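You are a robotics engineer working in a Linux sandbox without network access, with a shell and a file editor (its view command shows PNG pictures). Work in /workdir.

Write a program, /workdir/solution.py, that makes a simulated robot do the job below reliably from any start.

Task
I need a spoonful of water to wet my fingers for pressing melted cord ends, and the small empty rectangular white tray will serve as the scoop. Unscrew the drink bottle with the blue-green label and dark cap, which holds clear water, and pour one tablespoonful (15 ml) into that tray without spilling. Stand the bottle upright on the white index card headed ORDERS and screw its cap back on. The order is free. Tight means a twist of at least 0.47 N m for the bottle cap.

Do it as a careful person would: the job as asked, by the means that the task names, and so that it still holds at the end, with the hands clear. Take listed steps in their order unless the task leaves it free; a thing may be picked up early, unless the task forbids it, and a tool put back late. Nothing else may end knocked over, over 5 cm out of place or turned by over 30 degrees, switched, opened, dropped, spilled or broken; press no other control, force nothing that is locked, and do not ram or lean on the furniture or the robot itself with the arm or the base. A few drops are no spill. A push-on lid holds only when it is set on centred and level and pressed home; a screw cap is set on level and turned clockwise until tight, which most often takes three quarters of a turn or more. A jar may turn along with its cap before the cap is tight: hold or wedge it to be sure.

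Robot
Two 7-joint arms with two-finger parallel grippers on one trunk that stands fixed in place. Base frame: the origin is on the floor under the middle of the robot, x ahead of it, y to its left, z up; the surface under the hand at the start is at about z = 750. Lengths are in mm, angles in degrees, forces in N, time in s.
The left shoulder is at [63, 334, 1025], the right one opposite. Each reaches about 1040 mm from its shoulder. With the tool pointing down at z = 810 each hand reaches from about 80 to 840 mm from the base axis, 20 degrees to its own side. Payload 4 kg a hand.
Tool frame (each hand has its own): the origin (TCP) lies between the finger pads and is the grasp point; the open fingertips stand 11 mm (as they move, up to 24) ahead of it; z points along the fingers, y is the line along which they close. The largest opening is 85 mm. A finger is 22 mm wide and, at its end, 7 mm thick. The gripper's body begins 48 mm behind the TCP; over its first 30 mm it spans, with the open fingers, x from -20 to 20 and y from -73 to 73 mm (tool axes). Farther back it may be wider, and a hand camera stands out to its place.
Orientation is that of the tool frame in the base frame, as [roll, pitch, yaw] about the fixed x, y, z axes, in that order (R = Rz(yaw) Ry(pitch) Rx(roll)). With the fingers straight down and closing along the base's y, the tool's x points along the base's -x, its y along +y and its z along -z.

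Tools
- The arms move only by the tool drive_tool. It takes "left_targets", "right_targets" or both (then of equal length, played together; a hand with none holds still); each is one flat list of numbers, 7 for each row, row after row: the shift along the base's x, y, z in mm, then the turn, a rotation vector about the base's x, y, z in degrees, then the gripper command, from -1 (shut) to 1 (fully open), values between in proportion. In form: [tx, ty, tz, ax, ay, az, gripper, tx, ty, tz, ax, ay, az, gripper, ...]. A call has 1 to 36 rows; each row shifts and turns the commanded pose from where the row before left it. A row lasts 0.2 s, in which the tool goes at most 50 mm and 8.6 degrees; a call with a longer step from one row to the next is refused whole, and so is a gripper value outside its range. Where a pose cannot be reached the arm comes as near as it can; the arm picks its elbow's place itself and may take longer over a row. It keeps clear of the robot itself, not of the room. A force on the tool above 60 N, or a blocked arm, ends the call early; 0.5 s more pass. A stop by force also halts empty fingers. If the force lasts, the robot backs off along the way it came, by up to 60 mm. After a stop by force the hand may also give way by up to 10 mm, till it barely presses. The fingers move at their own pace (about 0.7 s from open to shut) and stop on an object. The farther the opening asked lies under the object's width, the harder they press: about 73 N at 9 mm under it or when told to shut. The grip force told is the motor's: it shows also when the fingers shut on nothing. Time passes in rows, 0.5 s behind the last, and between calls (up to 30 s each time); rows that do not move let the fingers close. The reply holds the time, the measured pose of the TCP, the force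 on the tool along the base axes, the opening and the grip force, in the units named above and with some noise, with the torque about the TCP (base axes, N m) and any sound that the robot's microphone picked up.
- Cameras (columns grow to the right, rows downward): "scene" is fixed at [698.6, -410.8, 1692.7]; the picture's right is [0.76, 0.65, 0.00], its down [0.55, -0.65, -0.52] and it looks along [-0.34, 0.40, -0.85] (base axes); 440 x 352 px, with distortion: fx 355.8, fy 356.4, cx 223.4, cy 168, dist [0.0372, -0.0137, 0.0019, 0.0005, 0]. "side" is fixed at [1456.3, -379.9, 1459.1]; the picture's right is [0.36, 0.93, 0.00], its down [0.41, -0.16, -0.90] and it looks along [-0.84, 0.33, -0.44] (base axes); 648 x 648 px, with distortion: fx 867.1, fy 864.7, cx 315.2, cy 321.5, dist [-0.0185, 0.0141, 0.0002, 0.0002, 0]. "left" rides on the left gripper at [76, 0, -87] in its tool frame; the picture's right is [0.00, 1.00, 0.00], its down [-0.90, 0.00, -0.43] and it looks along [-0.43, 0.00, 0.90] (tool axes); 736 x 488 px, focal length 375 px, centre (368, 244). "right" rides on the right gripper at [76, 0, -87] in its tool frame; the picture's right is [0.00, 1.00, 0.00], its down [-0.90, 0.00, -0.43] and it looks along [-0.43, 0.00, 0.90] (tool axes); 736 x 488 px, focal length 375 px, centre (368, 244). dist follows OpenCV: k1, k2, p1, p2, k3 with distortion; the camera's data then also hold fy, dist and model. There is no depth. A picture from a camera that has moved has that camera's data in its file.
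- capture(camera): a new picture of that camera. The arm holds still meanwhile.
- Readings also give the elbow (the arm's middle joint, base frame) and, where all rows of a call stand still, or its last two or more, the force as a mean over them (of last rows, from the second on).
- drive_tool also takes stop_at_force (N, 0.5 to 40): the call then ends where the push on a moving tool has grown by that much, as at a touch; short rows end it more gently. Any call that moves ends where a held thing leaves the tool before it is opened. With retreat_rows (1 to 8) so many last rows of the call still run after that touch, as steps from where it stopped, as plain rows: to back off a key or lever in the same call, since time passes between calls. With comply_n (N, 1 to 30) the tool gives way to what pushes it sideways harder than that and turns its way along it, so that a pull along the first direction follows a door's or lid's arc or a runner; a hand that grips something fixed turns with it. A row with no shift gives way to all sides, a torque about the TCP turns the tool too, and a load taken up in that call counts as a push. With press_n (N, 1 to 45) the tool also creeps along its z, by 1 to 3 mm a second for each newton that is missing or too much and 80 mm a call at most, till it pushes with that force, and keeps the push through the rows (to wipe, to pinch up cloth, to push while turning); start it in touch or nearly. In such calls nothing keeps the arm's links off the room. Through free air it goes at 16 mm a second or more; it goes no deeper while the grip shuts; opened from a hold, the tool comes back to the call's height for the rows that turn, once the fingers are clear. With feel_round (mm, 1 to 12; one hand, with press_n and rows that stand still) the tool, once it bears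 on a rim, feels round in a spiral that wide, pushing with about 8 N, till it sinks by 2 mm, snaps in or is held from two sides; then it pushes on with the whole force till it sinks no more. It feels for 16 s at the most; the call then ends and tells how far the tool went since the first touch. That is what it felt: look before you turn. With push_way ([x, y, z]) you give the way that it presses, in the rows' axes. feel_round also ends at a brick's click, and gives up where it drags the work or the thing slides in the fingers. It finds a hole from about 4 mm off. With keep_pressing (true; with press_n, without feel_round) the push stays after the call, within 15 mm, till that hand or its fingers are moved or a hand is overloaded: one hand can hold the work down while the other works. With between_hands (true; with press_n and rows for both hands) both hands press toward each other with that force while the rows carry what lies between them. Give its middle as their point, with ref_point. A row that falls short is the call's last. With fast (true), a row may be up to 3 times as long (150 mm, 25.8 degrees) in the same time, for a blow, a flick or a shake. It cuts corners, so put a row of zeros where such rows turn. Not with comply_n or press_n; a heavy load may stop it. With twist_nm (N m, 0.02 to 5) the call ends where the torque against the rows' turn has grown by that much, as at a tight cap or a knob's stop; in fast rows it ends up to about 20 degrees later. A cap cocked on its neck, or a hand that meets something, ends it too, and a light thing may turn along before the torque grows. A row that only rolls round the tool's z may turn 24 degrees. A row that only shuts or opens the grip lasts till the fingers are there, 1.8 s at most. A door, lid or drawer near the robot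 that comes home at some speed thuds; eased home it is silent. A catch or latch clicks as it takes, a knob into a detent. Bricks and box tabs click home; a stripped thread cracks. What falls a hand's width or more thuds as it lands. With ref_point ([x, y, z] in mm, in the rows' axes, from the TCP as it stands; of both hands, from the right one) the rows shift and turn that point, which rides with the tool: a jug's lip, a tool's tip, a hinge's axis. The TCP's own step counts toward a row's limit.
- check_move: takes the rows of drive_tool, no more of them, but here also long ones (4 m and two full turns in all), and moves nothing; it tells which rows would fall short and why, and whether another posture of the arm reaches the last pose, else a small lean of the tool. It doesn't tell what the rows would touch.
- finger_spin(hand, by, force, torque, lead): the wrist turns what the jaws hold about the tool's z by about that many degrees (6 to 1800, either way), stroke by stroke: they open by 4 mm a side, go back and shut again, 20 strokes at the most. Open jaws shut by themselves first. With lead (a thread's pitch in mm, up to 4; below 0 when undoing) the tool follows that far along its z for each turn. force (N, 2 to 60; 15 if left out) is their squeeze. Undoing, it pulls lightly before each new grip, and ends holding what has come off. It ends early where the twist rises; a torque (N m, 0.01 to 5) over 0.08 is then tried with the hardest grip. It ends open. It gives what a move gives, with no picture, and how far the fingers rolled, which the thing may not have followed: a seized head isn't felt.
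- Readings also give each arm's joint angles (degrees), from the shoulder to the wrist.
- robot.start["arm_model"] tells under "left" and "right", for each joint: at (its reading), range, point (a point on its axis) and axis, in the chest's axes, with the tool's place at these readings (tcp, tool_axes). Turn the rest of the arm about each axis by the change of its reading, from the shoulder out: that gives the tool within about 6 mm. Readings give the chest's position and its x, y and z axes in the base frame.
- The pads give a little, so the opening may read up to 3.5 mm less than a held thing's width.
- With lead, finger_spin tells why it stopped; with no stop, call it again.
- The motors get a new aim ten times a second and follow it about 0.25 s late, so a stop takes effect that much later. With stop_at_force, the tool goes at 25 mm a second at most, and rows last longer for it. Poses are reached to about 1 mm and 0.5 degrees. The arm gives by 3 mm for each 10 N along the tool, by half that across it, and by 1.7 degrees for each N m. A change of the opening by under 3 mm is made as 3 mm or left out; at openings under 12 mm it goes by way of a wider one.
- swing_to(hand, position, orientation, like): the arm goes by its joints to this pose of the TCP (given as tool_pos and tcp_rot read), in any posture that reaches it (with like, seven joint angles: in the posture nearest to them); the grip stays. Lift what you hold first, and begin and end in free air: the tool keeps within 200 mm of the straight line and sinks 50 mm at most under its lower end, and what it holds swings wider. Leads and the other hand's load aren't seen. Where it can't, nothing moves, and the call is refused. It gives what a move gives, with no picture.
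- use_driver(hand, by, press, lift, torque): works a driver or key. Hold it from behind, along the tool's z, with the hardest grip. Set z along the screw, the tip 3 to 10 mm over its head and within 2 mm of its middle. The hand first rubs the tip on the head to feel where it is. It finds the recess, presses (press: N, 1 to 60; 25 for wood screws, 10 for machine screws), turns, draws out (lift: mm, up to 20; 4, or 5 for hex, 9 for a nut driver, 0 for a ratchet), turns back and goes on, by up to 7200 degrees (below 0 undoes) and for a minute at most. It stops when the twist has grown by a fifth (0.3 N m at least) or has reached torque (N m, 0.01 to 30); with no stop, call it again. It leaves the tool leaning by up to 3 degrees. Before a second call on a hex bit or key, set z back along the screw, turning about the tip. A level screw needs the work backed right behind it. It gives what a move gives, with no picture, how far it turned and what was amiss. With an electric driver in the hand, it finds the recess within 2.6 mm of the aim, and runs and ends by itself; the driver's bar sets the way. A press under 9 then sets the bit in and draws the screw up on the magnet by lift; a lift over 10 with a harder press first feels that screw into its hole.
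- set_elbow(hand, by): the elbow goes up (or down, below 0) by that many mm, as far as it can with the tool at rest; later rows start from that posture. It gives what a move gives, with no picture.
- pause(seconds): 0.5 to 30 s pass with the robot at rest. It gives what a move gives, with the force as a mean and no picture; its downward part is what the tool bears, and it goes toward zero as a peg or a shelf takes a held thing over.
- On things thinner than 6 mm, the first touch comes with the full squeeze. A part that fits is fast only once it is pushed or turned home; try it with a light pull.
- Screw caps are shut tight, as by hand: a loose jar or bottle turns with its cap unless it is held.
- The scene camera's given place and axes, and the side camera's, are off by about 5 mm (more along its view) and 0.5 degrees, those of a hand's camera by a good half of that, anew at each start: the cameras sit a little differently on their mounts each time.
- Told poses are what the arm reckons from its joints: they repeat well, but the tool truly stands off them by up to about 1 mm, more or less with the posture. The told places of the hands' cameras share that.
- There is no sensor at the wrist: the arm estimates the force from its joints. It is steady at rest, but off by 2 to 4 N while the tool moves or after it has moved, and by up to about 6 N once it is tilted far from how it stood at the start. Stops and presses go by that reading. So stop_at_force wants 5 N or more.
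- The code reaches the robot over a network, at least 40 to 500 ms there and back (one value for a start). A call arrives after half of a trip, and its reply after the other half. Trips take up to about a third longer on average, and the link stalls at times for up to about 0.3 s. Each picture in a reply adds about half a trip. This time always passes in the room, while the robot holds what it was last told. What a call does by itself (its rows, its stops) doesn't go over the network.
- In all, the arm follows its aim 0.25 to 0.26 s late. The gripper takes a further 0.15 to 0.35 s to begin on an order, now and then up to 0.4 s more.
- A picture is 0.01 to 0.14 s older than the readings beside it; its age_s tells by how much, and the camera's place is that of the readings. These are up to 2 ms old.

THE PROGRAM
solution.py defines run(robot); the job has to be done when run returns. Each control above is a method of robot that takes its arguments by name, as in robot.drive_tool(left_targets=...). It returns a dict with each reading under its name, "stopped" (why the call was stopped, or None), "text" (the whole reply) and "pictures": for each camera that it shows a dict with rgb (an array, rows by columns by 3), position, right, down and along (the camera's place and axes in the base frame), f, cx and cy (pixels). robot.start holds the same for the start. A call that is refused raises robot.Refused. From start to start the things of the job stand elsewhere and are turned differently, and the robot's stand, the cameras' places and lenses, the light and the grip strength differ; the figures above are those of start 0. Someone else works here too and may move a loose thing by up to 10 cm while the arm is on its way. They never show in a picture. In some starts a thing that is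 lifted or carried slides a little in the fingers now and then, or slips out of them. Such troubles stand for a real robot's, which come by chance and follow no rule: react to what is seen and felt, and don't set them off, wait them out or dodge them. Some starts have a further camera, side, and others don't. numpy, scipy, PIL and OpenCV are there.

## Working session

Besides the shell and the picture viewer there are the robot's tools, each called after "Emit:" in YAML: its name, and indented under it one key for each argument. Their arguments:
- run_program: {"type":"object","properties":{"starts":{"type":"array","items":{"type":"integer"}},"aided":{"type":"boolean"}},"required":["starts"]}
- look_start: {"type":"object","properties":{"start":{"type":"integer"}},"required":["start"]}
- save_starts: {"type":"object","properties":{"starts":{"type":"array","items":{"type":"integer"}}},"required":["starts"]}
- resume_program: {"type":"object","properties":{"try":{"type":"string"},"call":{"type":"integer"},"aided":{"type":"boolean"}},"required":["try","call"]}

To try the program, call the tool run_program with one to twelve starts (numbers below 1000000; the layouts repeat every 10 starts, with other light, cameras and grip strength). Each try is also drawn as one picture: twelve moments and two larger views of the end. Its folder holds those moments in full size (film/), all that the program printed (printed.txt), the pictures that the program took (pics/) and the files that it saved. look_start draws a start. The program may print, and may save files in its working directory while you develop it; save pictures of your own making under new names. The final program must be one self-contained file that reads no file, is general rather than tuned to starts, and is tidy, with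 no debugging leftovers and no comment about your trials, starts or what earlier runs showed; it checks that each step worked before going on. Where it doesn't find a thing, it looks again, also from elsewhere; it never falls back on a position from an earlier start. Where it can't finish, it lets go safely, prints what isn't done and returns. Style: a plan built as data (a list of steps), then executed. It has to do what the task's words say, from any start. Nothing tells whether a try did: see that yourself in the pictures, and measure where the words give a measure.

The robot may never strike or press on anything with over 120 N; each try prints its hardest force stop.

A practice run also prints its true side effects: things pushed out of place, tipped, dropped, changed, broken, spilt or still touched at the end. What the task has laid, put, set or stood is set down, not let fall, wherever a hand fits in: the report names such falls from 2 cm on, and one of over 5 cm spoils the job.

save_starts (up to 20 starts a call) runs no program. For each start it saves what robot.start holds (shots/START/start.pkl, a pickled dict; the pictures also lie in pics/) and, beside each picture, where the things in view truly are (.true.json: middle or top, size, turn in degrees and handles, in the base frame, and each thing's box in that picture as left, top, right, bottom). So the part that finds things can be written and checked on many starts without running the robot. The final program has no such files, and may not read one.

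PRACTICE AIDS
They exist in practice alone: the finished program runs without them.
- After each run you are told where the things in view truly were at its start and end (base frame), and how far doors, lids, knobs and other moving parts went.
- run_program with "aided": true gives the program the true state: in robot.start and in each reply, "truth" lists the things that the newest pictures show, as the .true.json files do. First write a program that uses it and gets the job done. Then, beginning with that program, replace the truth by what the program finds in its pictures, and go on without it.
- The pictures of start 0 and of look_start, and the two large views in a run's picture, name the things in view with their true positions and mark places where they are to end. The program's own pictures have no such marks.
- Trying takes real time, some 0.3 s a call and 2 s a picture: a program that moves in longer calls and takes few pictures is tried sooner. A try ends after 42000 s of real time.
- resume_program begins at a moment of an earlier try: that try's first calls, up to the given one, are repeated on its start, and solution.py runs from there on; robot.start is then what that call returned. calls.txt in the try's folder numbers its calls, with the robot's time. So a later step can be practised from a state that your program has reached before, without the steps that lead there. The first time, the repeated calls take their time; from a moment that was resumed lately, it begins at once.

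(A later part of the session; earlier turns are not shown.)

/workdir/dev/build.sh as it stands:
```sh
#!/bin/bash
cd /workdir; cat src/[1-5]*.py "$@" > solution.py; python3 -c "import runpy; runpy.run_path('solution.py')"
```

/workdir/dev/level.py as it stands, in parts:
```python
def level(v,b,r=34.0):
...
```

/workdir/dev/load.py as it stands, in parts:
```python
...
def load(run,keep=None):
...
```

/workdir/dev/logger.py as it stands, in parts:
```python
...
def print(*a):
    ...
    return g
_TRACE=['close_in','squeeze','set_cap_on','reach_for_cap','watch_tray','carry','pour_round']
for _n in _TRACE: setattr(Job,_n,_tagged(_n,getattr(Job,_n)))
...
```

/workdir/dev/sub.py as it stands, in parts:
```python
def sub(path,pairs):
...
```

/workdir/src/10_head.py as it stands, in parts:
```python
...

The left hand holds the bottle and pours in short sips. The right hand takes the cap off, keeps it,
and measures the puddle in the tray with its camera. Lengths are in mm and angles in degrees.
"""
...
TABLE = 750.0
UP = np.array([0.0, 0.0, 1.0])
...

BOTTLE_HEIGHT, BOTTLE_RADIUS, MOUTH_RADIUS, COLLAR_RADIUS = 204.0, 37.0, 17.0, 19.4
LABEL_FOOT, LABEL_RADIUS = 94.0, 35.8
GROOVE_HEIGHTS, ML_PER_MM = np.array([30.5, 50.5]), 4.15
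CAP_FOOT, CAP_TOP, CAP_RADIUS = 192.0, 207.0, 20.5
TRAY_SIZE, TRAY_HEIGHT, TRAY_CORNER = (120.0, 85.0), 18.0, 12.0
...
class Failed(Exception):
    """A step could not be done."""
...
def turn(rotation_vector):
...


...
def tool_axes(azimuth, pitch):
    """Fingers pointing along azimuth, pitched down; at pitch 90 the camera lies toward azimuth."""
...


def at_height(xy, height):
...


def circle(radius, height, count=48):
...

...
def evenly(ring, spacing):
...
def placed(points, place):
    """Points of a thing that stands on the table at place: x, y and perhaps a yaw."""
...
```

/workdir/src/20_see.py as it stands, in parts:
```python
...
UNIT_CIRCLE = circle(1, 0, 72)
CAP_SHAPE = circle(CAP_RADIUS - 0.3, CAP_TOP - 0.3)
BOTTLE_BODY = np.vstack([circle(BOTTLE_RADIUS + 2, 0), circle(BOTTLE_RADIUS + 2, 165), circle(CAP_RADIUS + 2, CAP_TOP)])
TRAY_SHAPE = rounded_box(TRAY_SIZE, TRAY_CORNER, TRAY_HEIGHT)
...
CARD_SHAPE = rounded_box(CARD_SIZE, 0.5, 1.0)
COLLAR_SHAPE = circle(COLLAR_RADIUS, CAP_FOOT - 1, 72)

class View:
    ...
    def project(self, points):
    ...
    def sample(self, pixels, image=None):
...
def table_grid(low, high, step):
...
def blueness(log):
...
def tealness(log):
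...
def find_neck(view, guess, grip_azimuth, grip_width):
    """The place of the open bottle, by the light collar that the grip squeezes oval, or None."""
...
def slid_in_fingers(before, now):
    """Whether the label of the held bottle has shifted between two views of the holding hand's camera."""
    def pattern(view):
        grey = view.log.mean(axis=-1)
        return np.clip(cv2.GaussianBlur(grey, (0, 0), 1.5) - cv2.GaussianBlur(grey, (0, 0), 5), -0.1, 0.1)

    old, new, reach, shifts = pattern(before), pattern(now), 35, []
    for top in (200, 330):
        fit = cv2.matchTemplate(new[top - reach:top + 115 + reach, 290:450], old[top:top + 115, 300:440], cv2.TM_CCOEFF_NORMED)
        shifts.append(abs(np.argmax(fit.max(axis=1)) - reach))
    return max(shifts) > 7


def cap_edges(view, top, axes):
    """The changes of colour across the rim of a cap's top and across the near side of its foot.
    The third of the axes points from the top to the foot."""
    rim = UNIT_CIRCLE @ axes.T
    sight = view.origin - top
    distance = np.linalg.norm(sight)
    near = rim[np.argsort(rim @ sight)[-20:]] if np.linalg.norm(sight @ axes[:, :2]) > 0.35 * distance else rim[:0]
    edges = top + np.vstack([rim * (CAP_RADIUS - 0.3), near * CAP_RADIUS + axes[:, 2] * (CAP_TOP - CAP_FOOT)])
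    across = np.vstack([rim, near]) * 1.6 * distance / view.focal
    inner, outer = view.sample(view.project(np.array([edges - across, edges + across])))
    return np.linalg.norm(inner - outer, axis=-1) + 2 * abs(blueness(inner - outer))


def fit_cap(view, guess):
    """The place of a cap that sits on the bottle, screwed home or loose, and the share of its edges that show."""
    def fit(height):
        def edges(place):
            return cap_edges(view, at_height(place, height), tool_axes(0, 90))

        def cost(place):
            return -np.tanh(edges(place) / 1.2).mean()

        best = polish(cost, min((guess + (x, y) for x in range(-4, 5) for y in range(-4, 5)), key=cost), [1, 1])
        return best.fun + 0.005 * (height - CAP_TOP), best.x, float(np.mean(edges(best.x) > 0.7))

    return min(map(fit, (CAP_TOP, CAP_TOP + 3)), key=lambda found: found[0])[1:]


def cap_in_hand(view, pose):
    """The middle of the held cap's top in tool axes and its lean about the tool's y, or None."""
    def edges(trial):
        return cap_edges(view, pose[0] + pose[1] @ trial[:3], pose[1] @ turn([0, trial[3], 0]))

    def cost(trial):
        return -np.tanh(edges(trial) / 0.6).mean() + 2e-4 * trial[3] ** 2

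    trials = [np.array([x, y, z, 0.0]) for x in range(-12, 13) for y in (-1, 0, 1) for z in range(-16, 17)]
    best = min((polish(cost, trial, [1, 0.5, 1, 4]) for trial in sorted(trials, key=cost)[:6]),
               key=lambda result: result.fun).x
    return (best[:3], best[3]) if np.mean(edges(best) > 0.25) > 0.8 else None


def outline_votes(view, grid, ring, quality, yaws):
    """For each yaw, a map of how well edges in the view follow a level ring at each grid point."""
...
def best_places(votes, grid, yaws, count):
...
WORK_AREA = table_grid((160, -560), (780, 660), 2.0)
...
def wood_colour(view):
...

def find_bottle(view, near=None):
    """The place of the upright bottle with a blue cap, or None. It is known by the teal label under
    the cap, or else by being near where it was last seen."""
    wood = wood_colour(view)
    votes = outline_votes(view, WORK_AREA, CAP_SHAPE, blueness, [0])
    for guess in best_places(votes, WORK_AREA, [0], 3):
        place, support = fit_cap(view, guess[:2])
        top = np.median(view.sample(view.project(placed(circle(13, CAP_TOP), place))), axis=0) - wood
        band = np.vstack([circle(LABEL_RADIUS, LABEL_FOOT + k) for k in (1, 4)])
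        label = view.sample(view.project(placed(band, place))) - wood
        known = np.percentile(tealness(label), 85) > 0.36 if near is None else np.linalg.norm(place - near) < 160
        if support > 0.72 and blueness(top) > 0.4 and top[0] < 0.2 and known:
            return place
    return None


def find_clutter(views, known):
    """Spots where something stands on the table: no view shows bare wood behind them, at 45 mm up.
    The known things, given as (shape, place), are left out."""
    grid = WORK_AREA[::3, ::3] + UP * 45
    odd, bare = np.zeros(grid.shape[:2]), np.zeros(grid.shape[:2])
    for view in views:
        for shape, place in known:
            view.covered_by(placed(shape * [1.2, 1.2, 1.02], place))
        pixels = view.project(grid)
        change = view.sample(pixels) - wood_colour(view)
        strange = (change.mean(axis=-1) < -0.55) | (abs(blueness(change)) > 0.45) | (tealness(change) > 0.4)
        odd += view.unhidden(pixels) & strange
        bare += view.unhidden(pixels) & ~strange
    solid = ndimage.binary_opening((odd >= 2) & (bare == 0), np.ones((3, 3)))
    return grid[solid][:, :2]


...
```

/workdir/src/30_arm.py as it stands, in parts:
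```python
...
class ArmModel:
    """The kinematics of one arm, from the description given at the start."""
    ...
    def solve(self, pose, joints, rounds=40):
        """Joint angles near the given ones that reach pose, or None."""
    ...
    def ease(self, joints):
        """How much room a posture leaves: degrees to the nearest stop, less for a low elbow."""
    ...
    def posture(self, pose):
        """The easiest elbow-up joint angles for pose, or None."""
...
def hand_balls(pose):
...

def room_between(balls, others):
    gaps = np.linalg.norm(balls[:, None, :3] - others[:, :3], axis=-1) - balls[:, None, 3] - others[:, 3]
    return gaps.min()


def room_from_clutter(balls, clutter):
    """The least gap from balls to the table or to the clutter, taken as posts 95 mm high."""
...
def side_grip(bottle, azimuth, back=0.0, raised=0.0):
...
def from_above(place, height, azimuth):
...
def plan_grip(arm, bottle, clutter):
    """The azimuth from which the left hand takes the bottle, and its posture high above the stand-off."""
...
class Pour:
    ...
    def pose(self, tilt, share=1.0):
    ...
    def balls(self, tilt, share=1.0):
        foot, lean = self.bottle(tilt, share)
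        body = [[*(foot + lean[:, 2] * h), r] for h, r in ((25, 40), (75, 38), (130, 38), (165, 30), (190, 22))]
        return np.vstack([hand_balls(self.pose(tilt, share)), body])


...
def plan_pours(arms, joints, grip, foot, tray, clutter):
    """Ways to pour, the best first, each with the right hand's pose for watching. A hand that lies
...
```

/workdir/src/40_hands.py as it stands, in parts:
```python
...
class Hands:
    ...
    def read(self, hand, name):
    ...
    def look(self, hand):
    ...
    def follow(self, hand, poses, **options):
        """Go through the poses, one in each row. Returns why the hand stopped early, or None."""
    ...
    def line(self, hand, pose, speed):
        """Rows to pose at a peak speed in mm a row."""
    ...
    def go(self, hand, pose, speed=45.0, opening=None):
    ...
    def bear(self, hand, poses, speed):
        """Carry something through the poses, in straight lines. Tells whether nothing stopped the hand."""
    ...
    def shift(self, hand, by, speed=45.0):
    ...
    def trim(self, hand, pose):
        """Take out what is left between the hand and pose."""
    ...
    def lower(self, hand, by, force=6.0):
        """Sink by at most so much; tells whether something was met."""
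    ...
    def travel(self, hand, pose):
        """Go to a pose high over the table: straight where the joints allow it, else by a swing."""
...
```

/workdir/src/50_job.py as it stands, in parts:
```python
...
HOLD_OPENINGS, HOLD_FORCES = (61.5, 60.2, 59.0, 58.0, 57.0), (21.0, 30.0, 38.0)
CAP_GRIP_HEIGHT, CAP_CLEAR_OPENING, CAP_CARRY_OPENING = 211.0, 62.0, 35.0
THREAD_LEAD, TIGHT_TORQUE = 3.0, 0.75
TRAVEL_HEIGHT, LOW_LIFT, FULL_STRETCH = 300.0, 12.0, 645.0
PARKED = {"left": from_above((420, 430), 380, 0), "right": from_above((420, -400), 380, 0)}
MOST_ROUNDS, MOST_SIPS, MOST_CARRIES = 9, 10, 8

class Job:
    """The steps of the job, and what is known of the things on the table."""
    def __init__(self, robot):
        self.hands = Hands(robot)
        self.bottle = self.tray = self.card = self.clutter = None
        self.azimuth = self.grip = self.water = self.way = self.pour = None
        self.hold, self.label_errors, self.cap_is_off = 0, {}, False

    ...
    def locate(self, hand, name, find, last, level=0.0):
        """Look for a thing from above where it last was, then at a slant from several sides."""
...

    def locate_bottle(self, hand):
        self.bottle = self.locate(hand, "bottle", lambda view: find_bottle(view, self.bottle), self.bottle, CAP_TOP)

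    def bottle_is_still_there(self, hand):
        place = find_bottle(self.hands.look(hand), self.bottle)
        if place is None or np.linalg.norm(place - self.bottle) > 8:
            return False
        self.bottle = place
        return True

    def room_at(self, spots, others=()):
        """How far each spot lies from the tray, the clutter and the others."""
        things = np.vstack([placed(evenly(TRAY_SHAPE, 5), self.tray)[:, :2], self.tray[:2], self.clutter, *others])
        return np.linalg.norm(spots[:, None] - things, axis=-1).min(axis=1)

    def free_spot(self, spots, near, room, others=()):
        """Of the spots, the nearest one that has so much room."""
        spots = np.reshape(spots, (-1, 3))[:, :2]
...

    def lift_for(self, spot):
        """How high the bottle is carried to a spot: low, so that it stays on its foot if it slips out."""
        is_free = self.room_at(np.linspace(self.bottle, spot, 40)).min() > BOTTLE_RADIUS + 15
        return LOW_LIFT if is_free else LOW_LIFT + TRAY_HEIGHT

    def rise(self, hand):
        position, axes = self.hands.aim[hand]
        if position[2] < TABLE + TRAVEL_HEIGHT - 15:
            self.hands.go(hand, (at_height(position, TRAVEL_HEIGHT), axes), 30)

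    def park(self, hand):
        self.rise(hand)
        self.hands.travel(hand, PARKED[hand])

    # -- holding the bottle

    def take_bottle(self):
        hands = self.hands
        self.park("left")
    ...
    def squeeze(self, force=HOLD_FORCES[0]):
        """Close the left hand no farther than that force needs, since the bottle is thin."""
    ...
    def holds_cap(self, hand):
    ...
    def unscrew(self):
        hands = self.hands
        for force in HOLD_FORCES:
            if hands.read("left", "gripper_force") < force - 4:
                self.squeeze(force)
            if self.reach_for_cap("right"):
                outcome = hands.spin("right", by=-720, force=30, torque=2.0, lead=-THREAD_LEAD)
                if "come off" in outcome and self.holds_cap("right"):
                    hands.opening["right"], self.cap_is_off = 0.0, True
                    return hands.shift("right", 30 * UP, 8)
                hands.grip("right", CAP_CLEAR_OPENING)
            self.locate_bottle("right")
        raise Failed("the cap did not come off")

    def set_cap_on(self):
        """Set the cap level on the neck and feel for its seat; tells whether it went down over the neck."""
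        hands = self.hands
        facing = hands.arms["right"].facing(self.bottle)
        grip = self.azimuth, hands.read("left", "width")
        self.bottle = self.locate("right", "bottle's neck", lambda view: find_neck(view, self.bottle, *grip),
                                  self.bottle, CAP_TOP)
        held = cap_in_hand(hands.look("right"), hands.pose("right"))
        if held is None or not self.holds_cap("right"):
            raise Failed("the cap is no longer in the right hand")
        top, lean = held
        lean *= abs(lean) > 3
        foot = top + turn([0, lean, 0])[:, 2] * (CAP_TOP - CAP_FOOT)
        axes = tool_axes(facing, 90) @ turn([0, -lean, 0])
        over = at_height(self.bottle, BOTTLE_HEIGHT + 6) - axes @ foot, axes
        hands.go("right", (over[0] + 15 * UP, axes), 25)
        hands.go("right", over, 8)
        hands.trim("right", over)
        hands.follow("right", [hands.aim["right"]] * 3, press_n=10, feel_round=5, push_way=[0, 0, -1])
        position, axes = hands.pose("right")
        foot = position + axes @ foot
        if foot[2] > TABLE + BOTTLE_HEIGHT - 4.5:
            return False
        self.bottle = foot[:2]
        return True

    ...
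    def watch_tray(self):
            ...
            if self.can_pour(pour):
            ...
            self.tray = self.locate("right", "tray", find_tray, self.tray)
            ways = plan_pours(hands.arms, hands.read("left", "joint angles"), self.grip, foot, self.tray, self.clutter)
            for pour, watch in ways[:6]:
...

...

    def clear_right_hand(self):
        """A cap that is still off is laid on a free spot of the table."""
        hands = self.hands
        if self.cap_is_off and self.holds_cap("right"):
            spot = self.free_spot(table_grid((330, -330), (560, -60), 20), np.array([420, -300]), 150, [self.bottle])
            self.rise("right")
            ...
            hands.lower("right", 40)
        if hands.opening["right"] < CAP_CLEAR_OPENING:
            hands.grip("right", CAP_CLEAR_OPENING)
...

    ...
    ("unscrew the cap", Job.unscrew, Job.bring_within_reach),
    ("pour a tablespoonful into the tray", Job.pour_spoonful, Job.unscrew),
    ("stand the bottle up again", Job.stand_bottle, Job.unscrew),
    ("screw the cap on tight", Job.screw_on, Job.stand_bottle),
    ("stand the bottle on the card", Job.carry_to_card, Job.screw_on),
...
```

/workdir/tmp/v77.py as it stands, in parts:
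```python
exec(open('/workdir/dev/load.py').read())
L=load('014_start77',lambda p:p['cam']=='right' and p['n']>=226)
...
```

View /workdir/runs/014_start73/film.png

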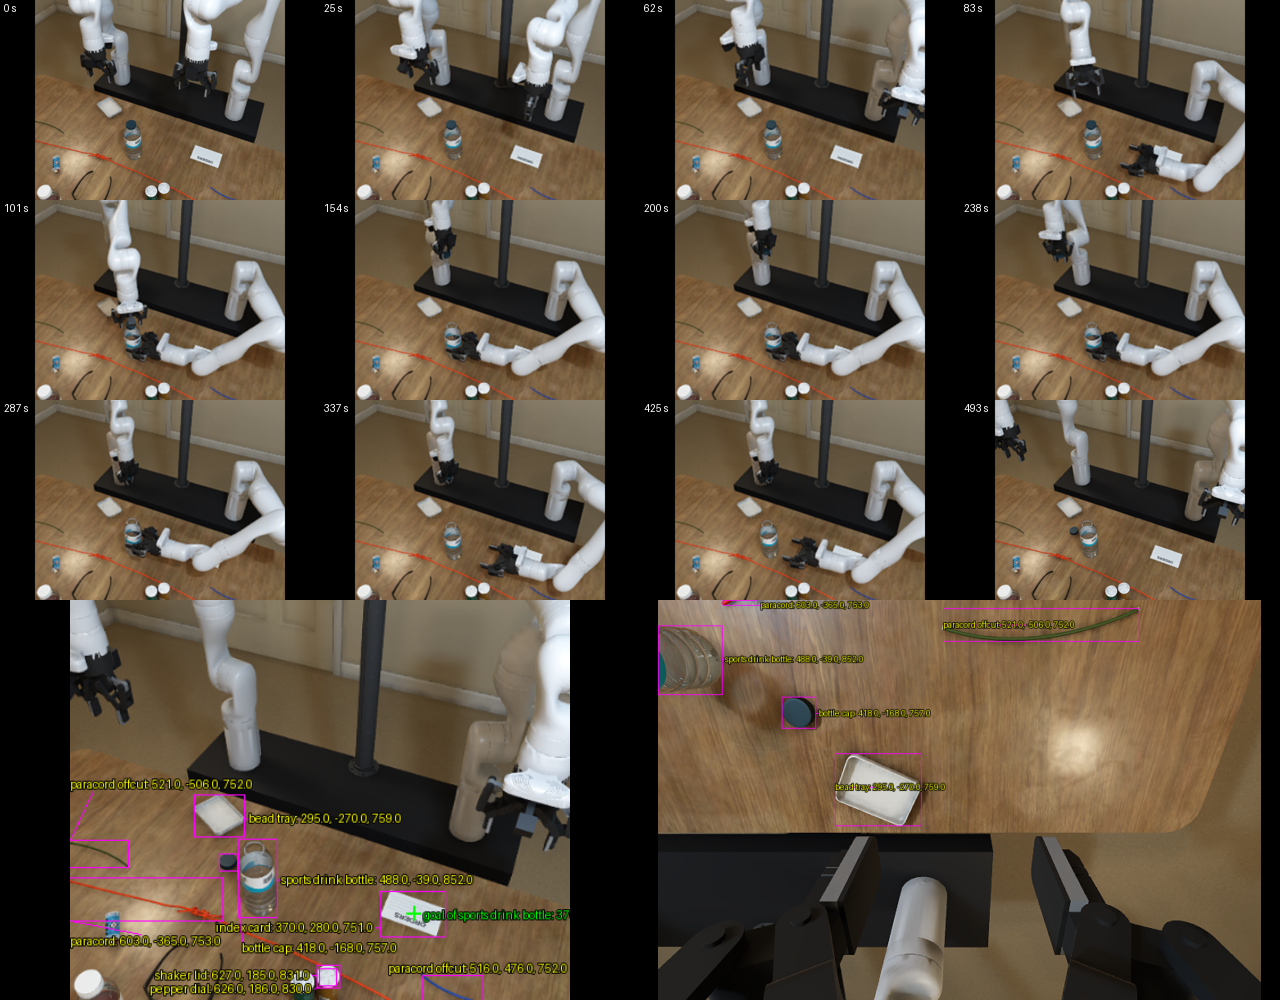

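```bash
cd /workdir && python3 - <<'E'
import pickle,glob,numpy as np
from scipy.spatial.transform import Rotation as R
for d in ['014_start73','014_start77','014_start31','014_start57','011_start73','011_start77','009_start51','009_start57']:
    C=pickle.load(open('/workdir/runs/'+d+'/calls.pkl','rb')); last=None; out=[]; on=False; path=0; pp=None
    for n,name,k,o in C:
        if 'right_tool_pos' in o: last=o
        if name=='finger_spin': on=k['by']<0; path=0; pp=None
        if not on: continue
        p=np.array(last['right_tool_pos']); 
        if pp is not None: path+=np.linalg.norm(p-pp)
        pp=p
        if name=='capture':
            for t in o.get('truth',[]):
                if t['name']=='bottle cap' and last['right_width']<46:
                    A=R.from_euler('xyz',last['right_tcp_rot'],True).as_matrix()
                    z=((np.array(t['centre'])-p)@A)[2]-7.5
                    if not out or abs(z-out[-1][2])>1.5: out.append((int(last['t']),int(path),round(z)))
    print(d,out,'end',int(path))
E
```

```text
014_start73 [(145, 399, -1), (179, 1649, -4), (189, 2084, -12), (192, 2332, -17), (202, 2616, -22), (212, 3052, -24), (248, 4552, -31), (298, 5520, -33), (340, 5521, -35)] end 6877
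014_start77 [(200, 333, 5), (246, 2109, 3), (265, 2879, 0), (276, 3412, -2), (291, 4003, -6), (303, 4417, -9), (514, 4777, -15)] end 5533
014_start31 [(151, 336, 3), (196, 1891, -4), (265, 4090, -7)] end 0
014_start57 [(178, 330, 5), (237, 3233, 3), (239, 3411, 0), (434, 4770, -4)] end 0
011_start73 [(147, 399, 2), (157, 683, -4)] end 0
011_start77 [(201, 333, 4), (209, 569, 0), (474, 928, -6)] end 0
009_start51 [(143, 328, 5)] end 0
009_start57 [(160, 333, 2)] end 0
```

```bash
cd /workdir && cp -r src tmp/src_014 && cat dev/sub.py dev/tplan.py && python3 - <<'E'
import sys; sys.path.insert(0,'/workdir/dev')
from sub import sub
sub('/workdir/src/10_head.py',[
('''The left hand holds the bottle and pours in short sips. The right hand takes the cap off, keeps it,
and measures the puddle in the tray with its camera. Lengths are in mm and angles in degrees.''',
'''The left hand holds the bottle, pours in short sips and gauges the water level with its camera. The
right hand handles the cap and watches the puddle in the tray. Lengths are in mm and angles in degrees.'''),
('CAP_FOOT, CAP_TOP, CAP_RADIUS = 192.0, 207.0, 20.5','CAP_HEIGHT, CAP_TOP, CAP_RADIUS = 15.0, 207.0, 20.5'),
('BOTTLE_HEIGHT, BOTTLE_RADIUS, MOUTH_RADIUS, COLLAR_RADIUS = 204.0, 37.0, 17.0, 19.4','BOTTLE_HEIGHT, BOTTLE_RADIUS, MOUTH_RADIUS = 204.0, 37.0, 17.0\nCOLLAR_HEIGHT, COLLAR_RADIUS = 191.0, 19.4'),
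])
sub('/workdir/src/20_see.py',[
('CAP_SHAPE = circle(CAP_RADIUS - 0.3, CAP_TOP - 0.3)\n',''),
('circle(COLLAR_RADIUS, CAP_FOOT - 1, 72)','circle(COLLAR_RADIUS, COLLAR_HEIGHT, 72)'),
('axes[:, 2] * (CAP_TOP - CAP_FOOT)','axes[:, 2] * CAP_HEIGHT'),
('''    """Whether the label of the held bottle has shifted between two views of the holding hand's camera."""''',
 '''    """Whether the held bottle's label has shifted or changed between two views of the holding hand's camera."""'''),
('old, new, reach, shifts = pattern(before), pattern(now), 35, []','old, new, reach, shifts, likeness = pattern(before), pattern(now), 35, [], 0.0'),
('''        shifts.append(abs(np.argmax(fit.max(axis=1)) - reach))
    return max(shifts) > 7''','''        shifts.append(abs(np.argmax(fit.max(axis=1)) - reach))
        likeness = max(likeness, fit.max())
    return max(shifts) > 7 or likeness < 0.42'''),
('''def fit_cap(view, guess):
    """The place of a cap that sits on the bottle, screwed home or loose, and the share of its edges that show."""''',
'''def fit_cap(view, guess, level):
    """The place of a cap whose top lies at level, or a little higher, and the share of its edges that show."""'''),
('0.005 * (height - CAP_TOP)','0.005 * (height - level)'),
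('map(fit, (CAP_TOP, CAP_TOP + 3))','map(fit, (level, level + 3))'),
('''    """The middle of the held cap's top in tool axes and its lean about the tool's y, or None."""''',
 '''    """The middle of the held cap's foot in tool axes and its lean about the tool's y, or None."""'''),
('''    return (best[:3], best[3]) if np.mean(edges(best) > 0.25) > 0.8 else None''',
'''    lean = best[3] * (abs(best[3]) > 3)
    return (best[:3] + turn([0, lean, 0])[:, 2] * CAP_HEIGHT, lean) if np.mean(edges(best) > 0.25) > 0.8 else None'''),
(('def find_bottle(view, near=None):','def find_clutter'),
'''def blue_caps(view, level):
    """The places of the blue caps in a view whose tops lie at level."""
    wood = wood_colour(view)
    votes = outline_votes(view, WORK_AREA, circle(CAP_RADIUS - 0.3, level - 0.3), blueness, [0])
    for guess in best_places(votes, WORK_AREA, [0], 3):
        place, support = fit_cap(view, guess[:2], level)
        top = np.median(view.sample(view.project(placed(circle(13, level), place))), axis=0) - wood
        if support > 0.72 and blueness(top) > 0.4 and top[0] < 0.2:
            yield place


def find_cap(view, near, level, within=160.0):
    """The place of the cap near where it was last seen, or None."""
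    return next((place for place in blue_caps(view, level) if np.linalg.norm(place - near) < within), None)


def find_bottle(view):
    """The place of the upright bottle with a blue cap over a teal label, or None."""
    band = np.vstack([circle(LABEL_RADIUS, LABEL_FOOT + k) for k in (1, 4)])
    for place in blue_caps(view, CAP_TOP):
        if np.percentile(tealness(view.sample(view.project(placed(band, place))) - wood_colour(view)), 85) > 0.36:
            return place
    return None


'''),
])
sub('/workdir/src/30_arm.py',[
('''def room_between(balls, others):''','''def bottle_balls(foot, axis):
    return np.array([[*(foot + axis * height), radius]
                     for height, radius in ((25, 40), (75, 38), (130, 38), (165, 30), (190, 22))])


def room_between(balls, others):'''),
('''        body = [[*(foot + lean[:, 2] * h), r] for h, r in ((25, 40), (75, 38), (130, 38), (165, 30), (190, 22))]
        return np.vstack([hand_balls(self.pose(tilt, share)), body])''','''        return np.vstack([hand_balls(self.pose(tilt, share)), bottle_balls(foot, lean[:, 2])])'''),
])
E
grep -n "def find_clutter" -B4 -A2 src/20_see.py
```

```text
def sub(path,pairs):
    s=open(path).read()
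    for a,b in pairs:
        if isinstance(a,tuple):
            i=s.index(a[0]); j=s.index(a[1],i) if a[1] else len(s); s=s[:i]+b+s[j:]
        else:
            assert a in s,a; s=s.replace(a,b)
    open(path,'w').write(s)
import pickle,json,glob,sys,time
exec(''.join(open(f).read() for f in ('src/10_head.py','src/20_see.py','src/30_arm.py')))
np.set_printoptions(precision=0,suppress=True,linewidth=200)
for s in range(10):
    t0=time.time()
    d=pickle.load(open(f'shots/{s}/start.pkl','rb'))
    A=[t for f in glob.glob(f'shots/{s}/pics/*.true.json') for t in json.load(open(f))['things'] if 'size' in t and t['centre'][0]<800]
    th={t['name']:t for t in A}
    c=np.vstack([np.zeros((0,2))]+[circle(21,0,10)[:,:2]+t['centre'][:2] for t in A if 'shaker' in t['name']])
    arms={h:ArmModel(d['arm_model'][h],np.array(d['chest position'])) for h in ('left','right')}
    B=np.array(th['sports drink bottle']['centre'][:2]); T=np.array(th['bead tray']['centre'][:2])
    az,q=plan_grip(arms['left'],B,c); g=side_grip(B,az); qg=arms['left'].solve(g,q)
    o=plan_pours(arms,qg,g,at_height(B,0),T,c); p,w=o[0]
    qq=qg
    for P in p.approach(90,12): qq=arms['left'].solve(P,qq)
    pts=arms['left'].forward(qq)[2]
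    print(s,'az',az,'toward',p.toward,'spin',round(p.spin),'aside',round(az+p.spin-p.toward),'h',round(p.height),'ease',round(arms['left'].track(p.approach(93,7),qg)),'room',round(room_from_clutter(p.balls(90),c)),'apart',round(room_between(hand_balls(w),p.balls(90))),'watch',round(azimuth_of(w[1][:,0])),w[0],'q',qq,'wrist',pts[5],len(o),round(time.time()-t0,1))
435-            return place
436-    return None
437-
438-
439:def find_clutter(views, known):
440-    """Spots where something stands on the table: no view shows bare wood behind them, at 45 mm up.
441-    The known things, given as (shape, place), are left out."""
```

```bash
cd /workdir && python3 - <<'E'
import sys; sys.path.insert(0,'/workdir/dev')
from sub import sub
sub('/workdir/src/50_job.py',[
('CAP_GRIP_HEIGHT, CAP_CLEAR_OPENING, CAP_CARRY_OPENING = 211.0, 62.0, 35.0\n',
 'CAP_GRIP_HEIGHT, CAP_PICK_HEIGHT, LEAST_CAP_REACH = 211.0, 25.0, 12.0\nCAP_CLEAR_OPENING, CAP_CARRY_OPENING = 62.0, 35.0\n'),
('MOST_ROUNDS, MOST_SIPS, MOST_CARRIES = 9, 10, 8','CAP_SPOTS = table_grid((330, -330), (570, -40), 15).reshape(-1, 3)\nMOST_ROUNDS, MOST_SIPS, MOST_SEATINGS, MOST_CARRIES = 9, 10, 5, 8'),
('self.bottle = self.tray = self.card = self.clutter = None','self.bottle = self.tray = self.card = self.clutter = self.cap = None'),
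('self.hold, self.label_errors, self.cap_is_off = 0, {}, False','self.hold, self.label_errors = 0, {}'),
(('    def locate_bottle(self, hand):','    def room_at'),
'''    def locate_bottle(self, hand):
        self.bottle = self.locate(hand, "bottle", lambda view: find_cap(view, self.bottle, CAP_TOP, 160), self.bottle, CAP_TOP)

    def locate_neck(self):
        grip = self.azimuth, self.hands.read("left", "width")
        self.bottle = self.locate("right", "neck", lambda view: find_neck(view, self.bottle, *grip), self.bottle, CAP_TOP)

    def locate_cap(self):
        self.cap = self.locate("right", "cap", lambda view: find_cap(view, self.cap, CAP_HEIGHT, 300), self.cap, CAP_HEIGHT)

    def bottle_is_still_there(self, hand):
        place = find_cap(self.hands.look(hand), self.bottle, CAP_TOP, 8)
        if place is not None:
            self.bottle = place
        return place is not None

'''),
(('    def room_at(self','    def lift_for'),
'''    def room_at(self, spots):
        """How far each spot lies from the tray and the clutter."""
        things = np.vstack([placed(evenly(TRAY_SHAPE, 5), self.tray)[:, :2], self.tray[:2], self.clutter])
        return np.linalg.norm(spots[:, None] - things, axis=-1).min(axis=1)

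    def room_from_bottle(self, spot):
        """How far the right hand, down at a spot of the table, stays from the bottle and the left hand."""
        down = from_above(spot, CAP_PICK_HEIGHT, self.hands.arms["right"].facing(spot))
        others = np.vstack([hand_balls(self.hands.pose("left")), bottle_balls(at_height(self.bottle, 0), UP)])
        return room_between(hand_balls(down), others)

    def free_spot(self, spots, near, room):
        """Of the spots, the nearest one that has so much room."""
        spots = np.array(spots)[:, :2]
        return spots[np.argmin(np.linalg.norm(spots - near, axis=1) - 10 * np.minimum(self.room_at(spots), room))]

'''),
(('    def rise(self, hand):','    def park'),
'''    def rise(self, hand):
        """Go straight up to the height for travel. The aim is taken afresh there, as a push may have shifted it."""
        hands = self.hands
        for _ in range(4):
            position, axes = hands.aim[hand]
            if position[2] > TABLE + TRAVEL_HEIGHT - 15:
                return
            high = at_height(position, TRAVEL_HEIGHT), axes
            hands.follow(hand, hands.line(hand, high, 30) + [high])
            hands.aim[hand] = hands.pose(hand)
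        raise Failed(f"the {hand} hand cannot rise")

'''),
('''                    hands.opening["right"], self.cap_is_off = 0.0, True
                    return hands.shift("right", 30 * UP, 8)''','''                    hands.opening["right"], self.cap = 0.0, self.bottle
                    return'''),
(('    def set_cap_on(self):','        for force in HOLD_FORCES:\n            if hands.read("left", "gripper_force") < force - 4:\n                self.squeeze(force)\n            self.locate_bottle'),
'''    def lay_cap_down(self):
        """Carry the cap from over the neck to a free spot on the right, and see where it has come to lie."""
        hands = self.hands
        spots = [spot for spot in CAP_SPOTS if self.room_from_bottle(spot) > 35]
        self.cap = self.free_spot(spots, self.bottle - [0, 200], 90)
        facing = hands.arms["right"].facing(self.cap)
        position, axes = hands.aim["right"]
        hands.bear("right", [(position + 25 * UP, axes)], 8)
        self.rise("right")
        hands.travel("right", from_above(self.cap, TRAVEL_HEIGHT, facing))
        if self.holds_cap("right") and hands.bear("right", [from_above(self.cap, CAP_PICK_HEIGHT + 15, facing)], 30):
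            hands.lower("right", 27)
        hands.grip("right", CAP_CLEAR_OPENING)
        self.locate_cap()

    def pick_up_cap(self):
        hands = self.hands
        for _ in range(4):
            self.locate_cap()
            if self.room_from_bottle(self.cap) < 8:
                raise Failed("the cap lies too near the bottle")
            facing = hands.arms["right"].facing(self.cap)
            hands.travel("right", from_above(self.cap, TRAVEL_HEIGHT, facing))
            hands.go("right", from_above(self.cap, CAP_HEIGHT + 45, facing), 35, CAP_CLEAR_OPENING)
            place = find_cap(hands.look("right"), self.cap, CAP_HEIGHT, 8)
            if place is not None:
                hands.go("right", from_above(place, CAP_PICK_HEIGHT, facing), 10)
                hands.trim("right", from_above(place, CAP_PICK_HEIGHT, facing))
                hands.grip("right", CAP_CARRY_OPENING)
                if self.holds_cap("right"):
                    return self.rise("right")
                hands.grip("right", CAP_CLEAR_OPENING)
        raise Failed("the right hand got no hold of the cap")

    def held_cap(self):
        """The held cap's foot and lean, or None if it is gone or has slid too far up between the fingers."""
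        held = cap_in_hand(self.hands.look("right"), self.hands.pose("right"))
        return held if held is not None and held[0][2] > LEAST_CAP_REACH and self.holds_cap("right") else None

    def seat_cap(self):
        """Set the held cap level on the neck and feel for its seat; tells whether it went down over the neck."""
        hands = self.hands
        facing = hands.arms["right"].facing(self.bottle)
        hands.travel("right", from_above(self.bottle, TRAVEL_HEIGHT, facing))
        hands.bear("right", [from_above(self.bottle, BOTTLE_HEIGHT + 48, facing)], 20)
        held = self.held_cap()
        if held is None:
            return False
        foot, lean = held
        axes = tool_axes(facing, 90) @ turn([0, -lean, 0])
        over = at_height(self.bottle, BOTTLE_HEIGHT + 6) - axes @ foot, axes
        if not hands.bear("right", [(over[0] + 12 * UP, axes), over], 8):
            return False
        hands.trim("right", over)
        hands.follow("right", [hands.aim["right"]] * 3, press_n=10, feel_round=5, push_way=[0, 0, -1])
        position, axes = hands.pose("right")
        foot = position + axes @ (cap_in_hand(hands.look("right"), hands.pose("right")) or held)[0]
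        if foot[2] > TABLE + BOTTLE_HEIGHT - 4.5:
            return False
        self.bottle = foot[:2]
        return True

    def set_cap_on(self):
        """A cap that does not go over the neck is laid down and taken afresh."""
        for _ in range(MOST_SEATINGS):
            self.locate_neck()
            self.pick_up_cap()
            if self.seat_cap():
                self.cap = None
                return self.hands.grip("right", CAP_CLEAR_OPENING)
            self.lay_cap_down()
        raise Failed("the cap would not go over the neck")

    def screw_on(self):
        hands = self.hands
'''),
('''            ways = plan_pours(hands.arms, hands.read("left", "joint angles"), self.grip, foot, self.tray, self.clutter)''',
'''            clutter = np.vstack([self.clutter, placed(circle(CAP_RADIUS, 0, 12), self.cap)[:, :2]])
            ways = plan_pours(hands.arms, hands.read("left", "joint angles"), self.grip, foot, self.tray, clutter)'''),
(('    def clear_right_hand(self):','        if hands.opening["right"] < CAP_CLEAR_OPENING:'),
'''    def clear_right_hand(self):
        hands = self.hands
        if self.cap is not None and self.holds_cap("right"):
            self.lay_cap_down()
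'''),
('''    ("pour a tablespoonful into the tray", Job.pour_spoonful, Job.unscrew),
    ("stand the bottle up again", Job.stand_bottle, Job.unscrew),
    ("screw the cap on tight", Job.screw_on, Job.stand_bottle),''',
'''    ("lay the cap aside", Job.lay_cap_down, Job.unscrew),
    ("pour a tablespoonful into the tray", Job.pour_spoonful, Job.lay_cap_down),
    ("stand the bottle up again", Job.stand_bottle, Job.lay_cap_down),
    ("set the cap on the neck", Job.set_cap_on, Job.stand_bottle),
    ("screw the cap tight", Job.screw_on, Job.set_cap_on),'''),
])
sub('/workdir/src/20_see.py',[('def find_cap(view, near, level, within=160.0):','def find_cap(view, near, level, within):')])
E
cat > dev/tplan2.py <<'E'
import pickle,json,glob,sys,time,types
exec(''.join(open(f).read() for f in sorted(glob.glob('src/[1-5]*.py'))))
np.set_printoptions(precision=0,suppress=True,linewidth=200)
for s in range(10):
    d=pickle.load(open(f'shots/{s}/start.pkl','rb'))
    A=[t for f in glob.glob(f'shots/{s}/pics/*.true.json') for t in json.load(open(f))['things'] if 'size' in t and t['centre'][0]<800]
    th={t['name']:t for t in A}
    c=np.vstack([np.zeros((0,2))]+[circle(21,0,10)[:,:2]+t['centre'][:2] for t in A if 'shaker' in t['name']])
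    arms={h:ArmModel(d['arm_model'][h],np.array(d['chest position'])) for h in ('left','right')}
    B=np.array(th['sports drink bottle']['centre'][:2]); T=np.array([*th['bead tray']['centre'][:2],th['bead tray'].get('turn',th['bead tray'].get('yaw',0))])
    az,q=plan_grip(arms['left'],B,c)
    if s==7: B=np.array([500.,100])
    g=side_grip(B,az); qg=arms['left'].solve(g,q)
    J=Job.__new__(Job); J.hands=types.SimpleNamespace(arms=arms,pose=lambda h:g); J.bottle=B; J.tray=T; J.clutter=c
    spots=[p for p in CAP_SPOTS if J.room_from_bottle(p)>35]; cap=J.free_spot(spots,B-[0,200],90)
    out=[]
    for cl in (c,np.vstack([c,placed(circle(CAP_RADIUS,0,12),cap)[:,:2]])):
        o=plan_pours(arms,qg,g,at_height(B,0),T,cl); p,w=o[0]
        sw=np.vstack([p.balls(92*s,min(1,1.15*s)) for s in np.linspace(0,1,6)])
        out.append((p.toward,round(az+p.spin-p.toward),round(room_from_clutter(sw,placed(circle(CAP_RADIUS,0,12),cap)[:,:2])),round(np.min(np.linalg.norm(sw[:,:2]-cap,axis=1)-sw[:,3]))))
    print(s,'B',B,'T',T,'cap',cap,'dist',round(np.linalg.norm(cap-B)),'room',round(J.room_from_bottle(cap)),J.room_at(cap[None]),'ease',round(arms['right'].ease(arms['right'].posture(from_above(cap,25,arms['right'].facing(cap))))),out)
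E
python3 dev/tplan2.py; python3 -c "
import json,glob
print([t for t in json.load(open(glob.glob('/workdir/shots/0/pics/*scene*.true.json')[0]))['things'] if 'tray' in t['name']])"
```

```text
0 B [522. -91.] T [ 499. -247. -153.] cap [ 360. -315.] dist 276 room 164 [95.] ease 12 [(-135, 66, 33, 155), (-135, 66, 33, 155)]
1 B [520.  50.] T [ 332. -115.  159.] cap [ 525. -150.] dist 200 room 93 [133.] ease 51 [(-45, -66, 33, 112), (-45, -66, 33, 112)]
2 B [501.  56.] T [423. -96.  31.] cap [ 540. -180.] dist 239 room 128 [90.] ease 51 [(-30, -66, 33, 133), (-30, -66, 33, 133)]
3 B [490. -19.] T [ 295. -270.   64.] cap [ 495. -225.] dist 206 room 96 [141.] ease 40 [(-30, -66, 33, 89), (-30, -66, 33, 89)]
4 B [532. -56.] T [ 515. -226.  -42.] cap [ 420. -330.] dist 296 room 189 [98.] ease 23 [(-150, 66, 33, 141), (-150, 66, 33, 141)]
5 B [ 511. -101.] T [ 468. -304. -167.] cap [ 360. -195.] dist 178 room 38 [94.] ease 17 [(-30, -66, -39, -19), (-150, 66, 33, 63)]
6 B [496. 129.] T [282. -16.   3.] cap [495. -75.] dist 204 room 101 [155.] ease 52 [(-195, 66, -27, -7), (-60, -66, 33, 126)]
7 B [500. 100.] T [378.  26. 139.] cap [ 495. -105.] dist 205 room 102 [114.] ease 49 [(-180, 66, 33, 95), (-180, 66, 33, 95)]
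8 B [542. -49.] T [ 333. -198. -173.] cap [ 540. -255.] dist 206 room 95 [147.] ease 48 [(-45, -66, 33, 124), (-45, -66, 33, 124)]
9 B [494.  22.] T [ 474. -124.   72.] cap [ 540. -270.] dist 296 room 184 [93.] ease 47 [(-30, -66, 33, 158), (-30, -66, 33, 158)]
[{'name': 'bead tray', 'centre': [499.0, -247.0, 759.0], 'size': [120.0, 85.0, 18.0], 'yaw': -153.0, 'tilt': 0, 'foot_top_z': [750.0, 768.0], 'box': [179, 249, 230, 291]}]
```

```bash
cd /workdir && sed -i "s/_TRACE=\['close_in','squeeze','set_cap_on',/_TRACE=['close_in','squeeze','seat_cap','pick_up_cap',/" dev/logger.py && cat >> dev/trace.py <<'E'
_cih=cap_in_hand
def cap_in_hand(v,p):
    r=_cih(v,p); print('  cap in hand',r and (np.round(r[0],1),round(r[1],1))); return r
E
dev/build.sh dev/trace.py dev/logger.py && python3 -m pyflakes solution.py | head
```

```text
python3.13: No module named pyflakes
```

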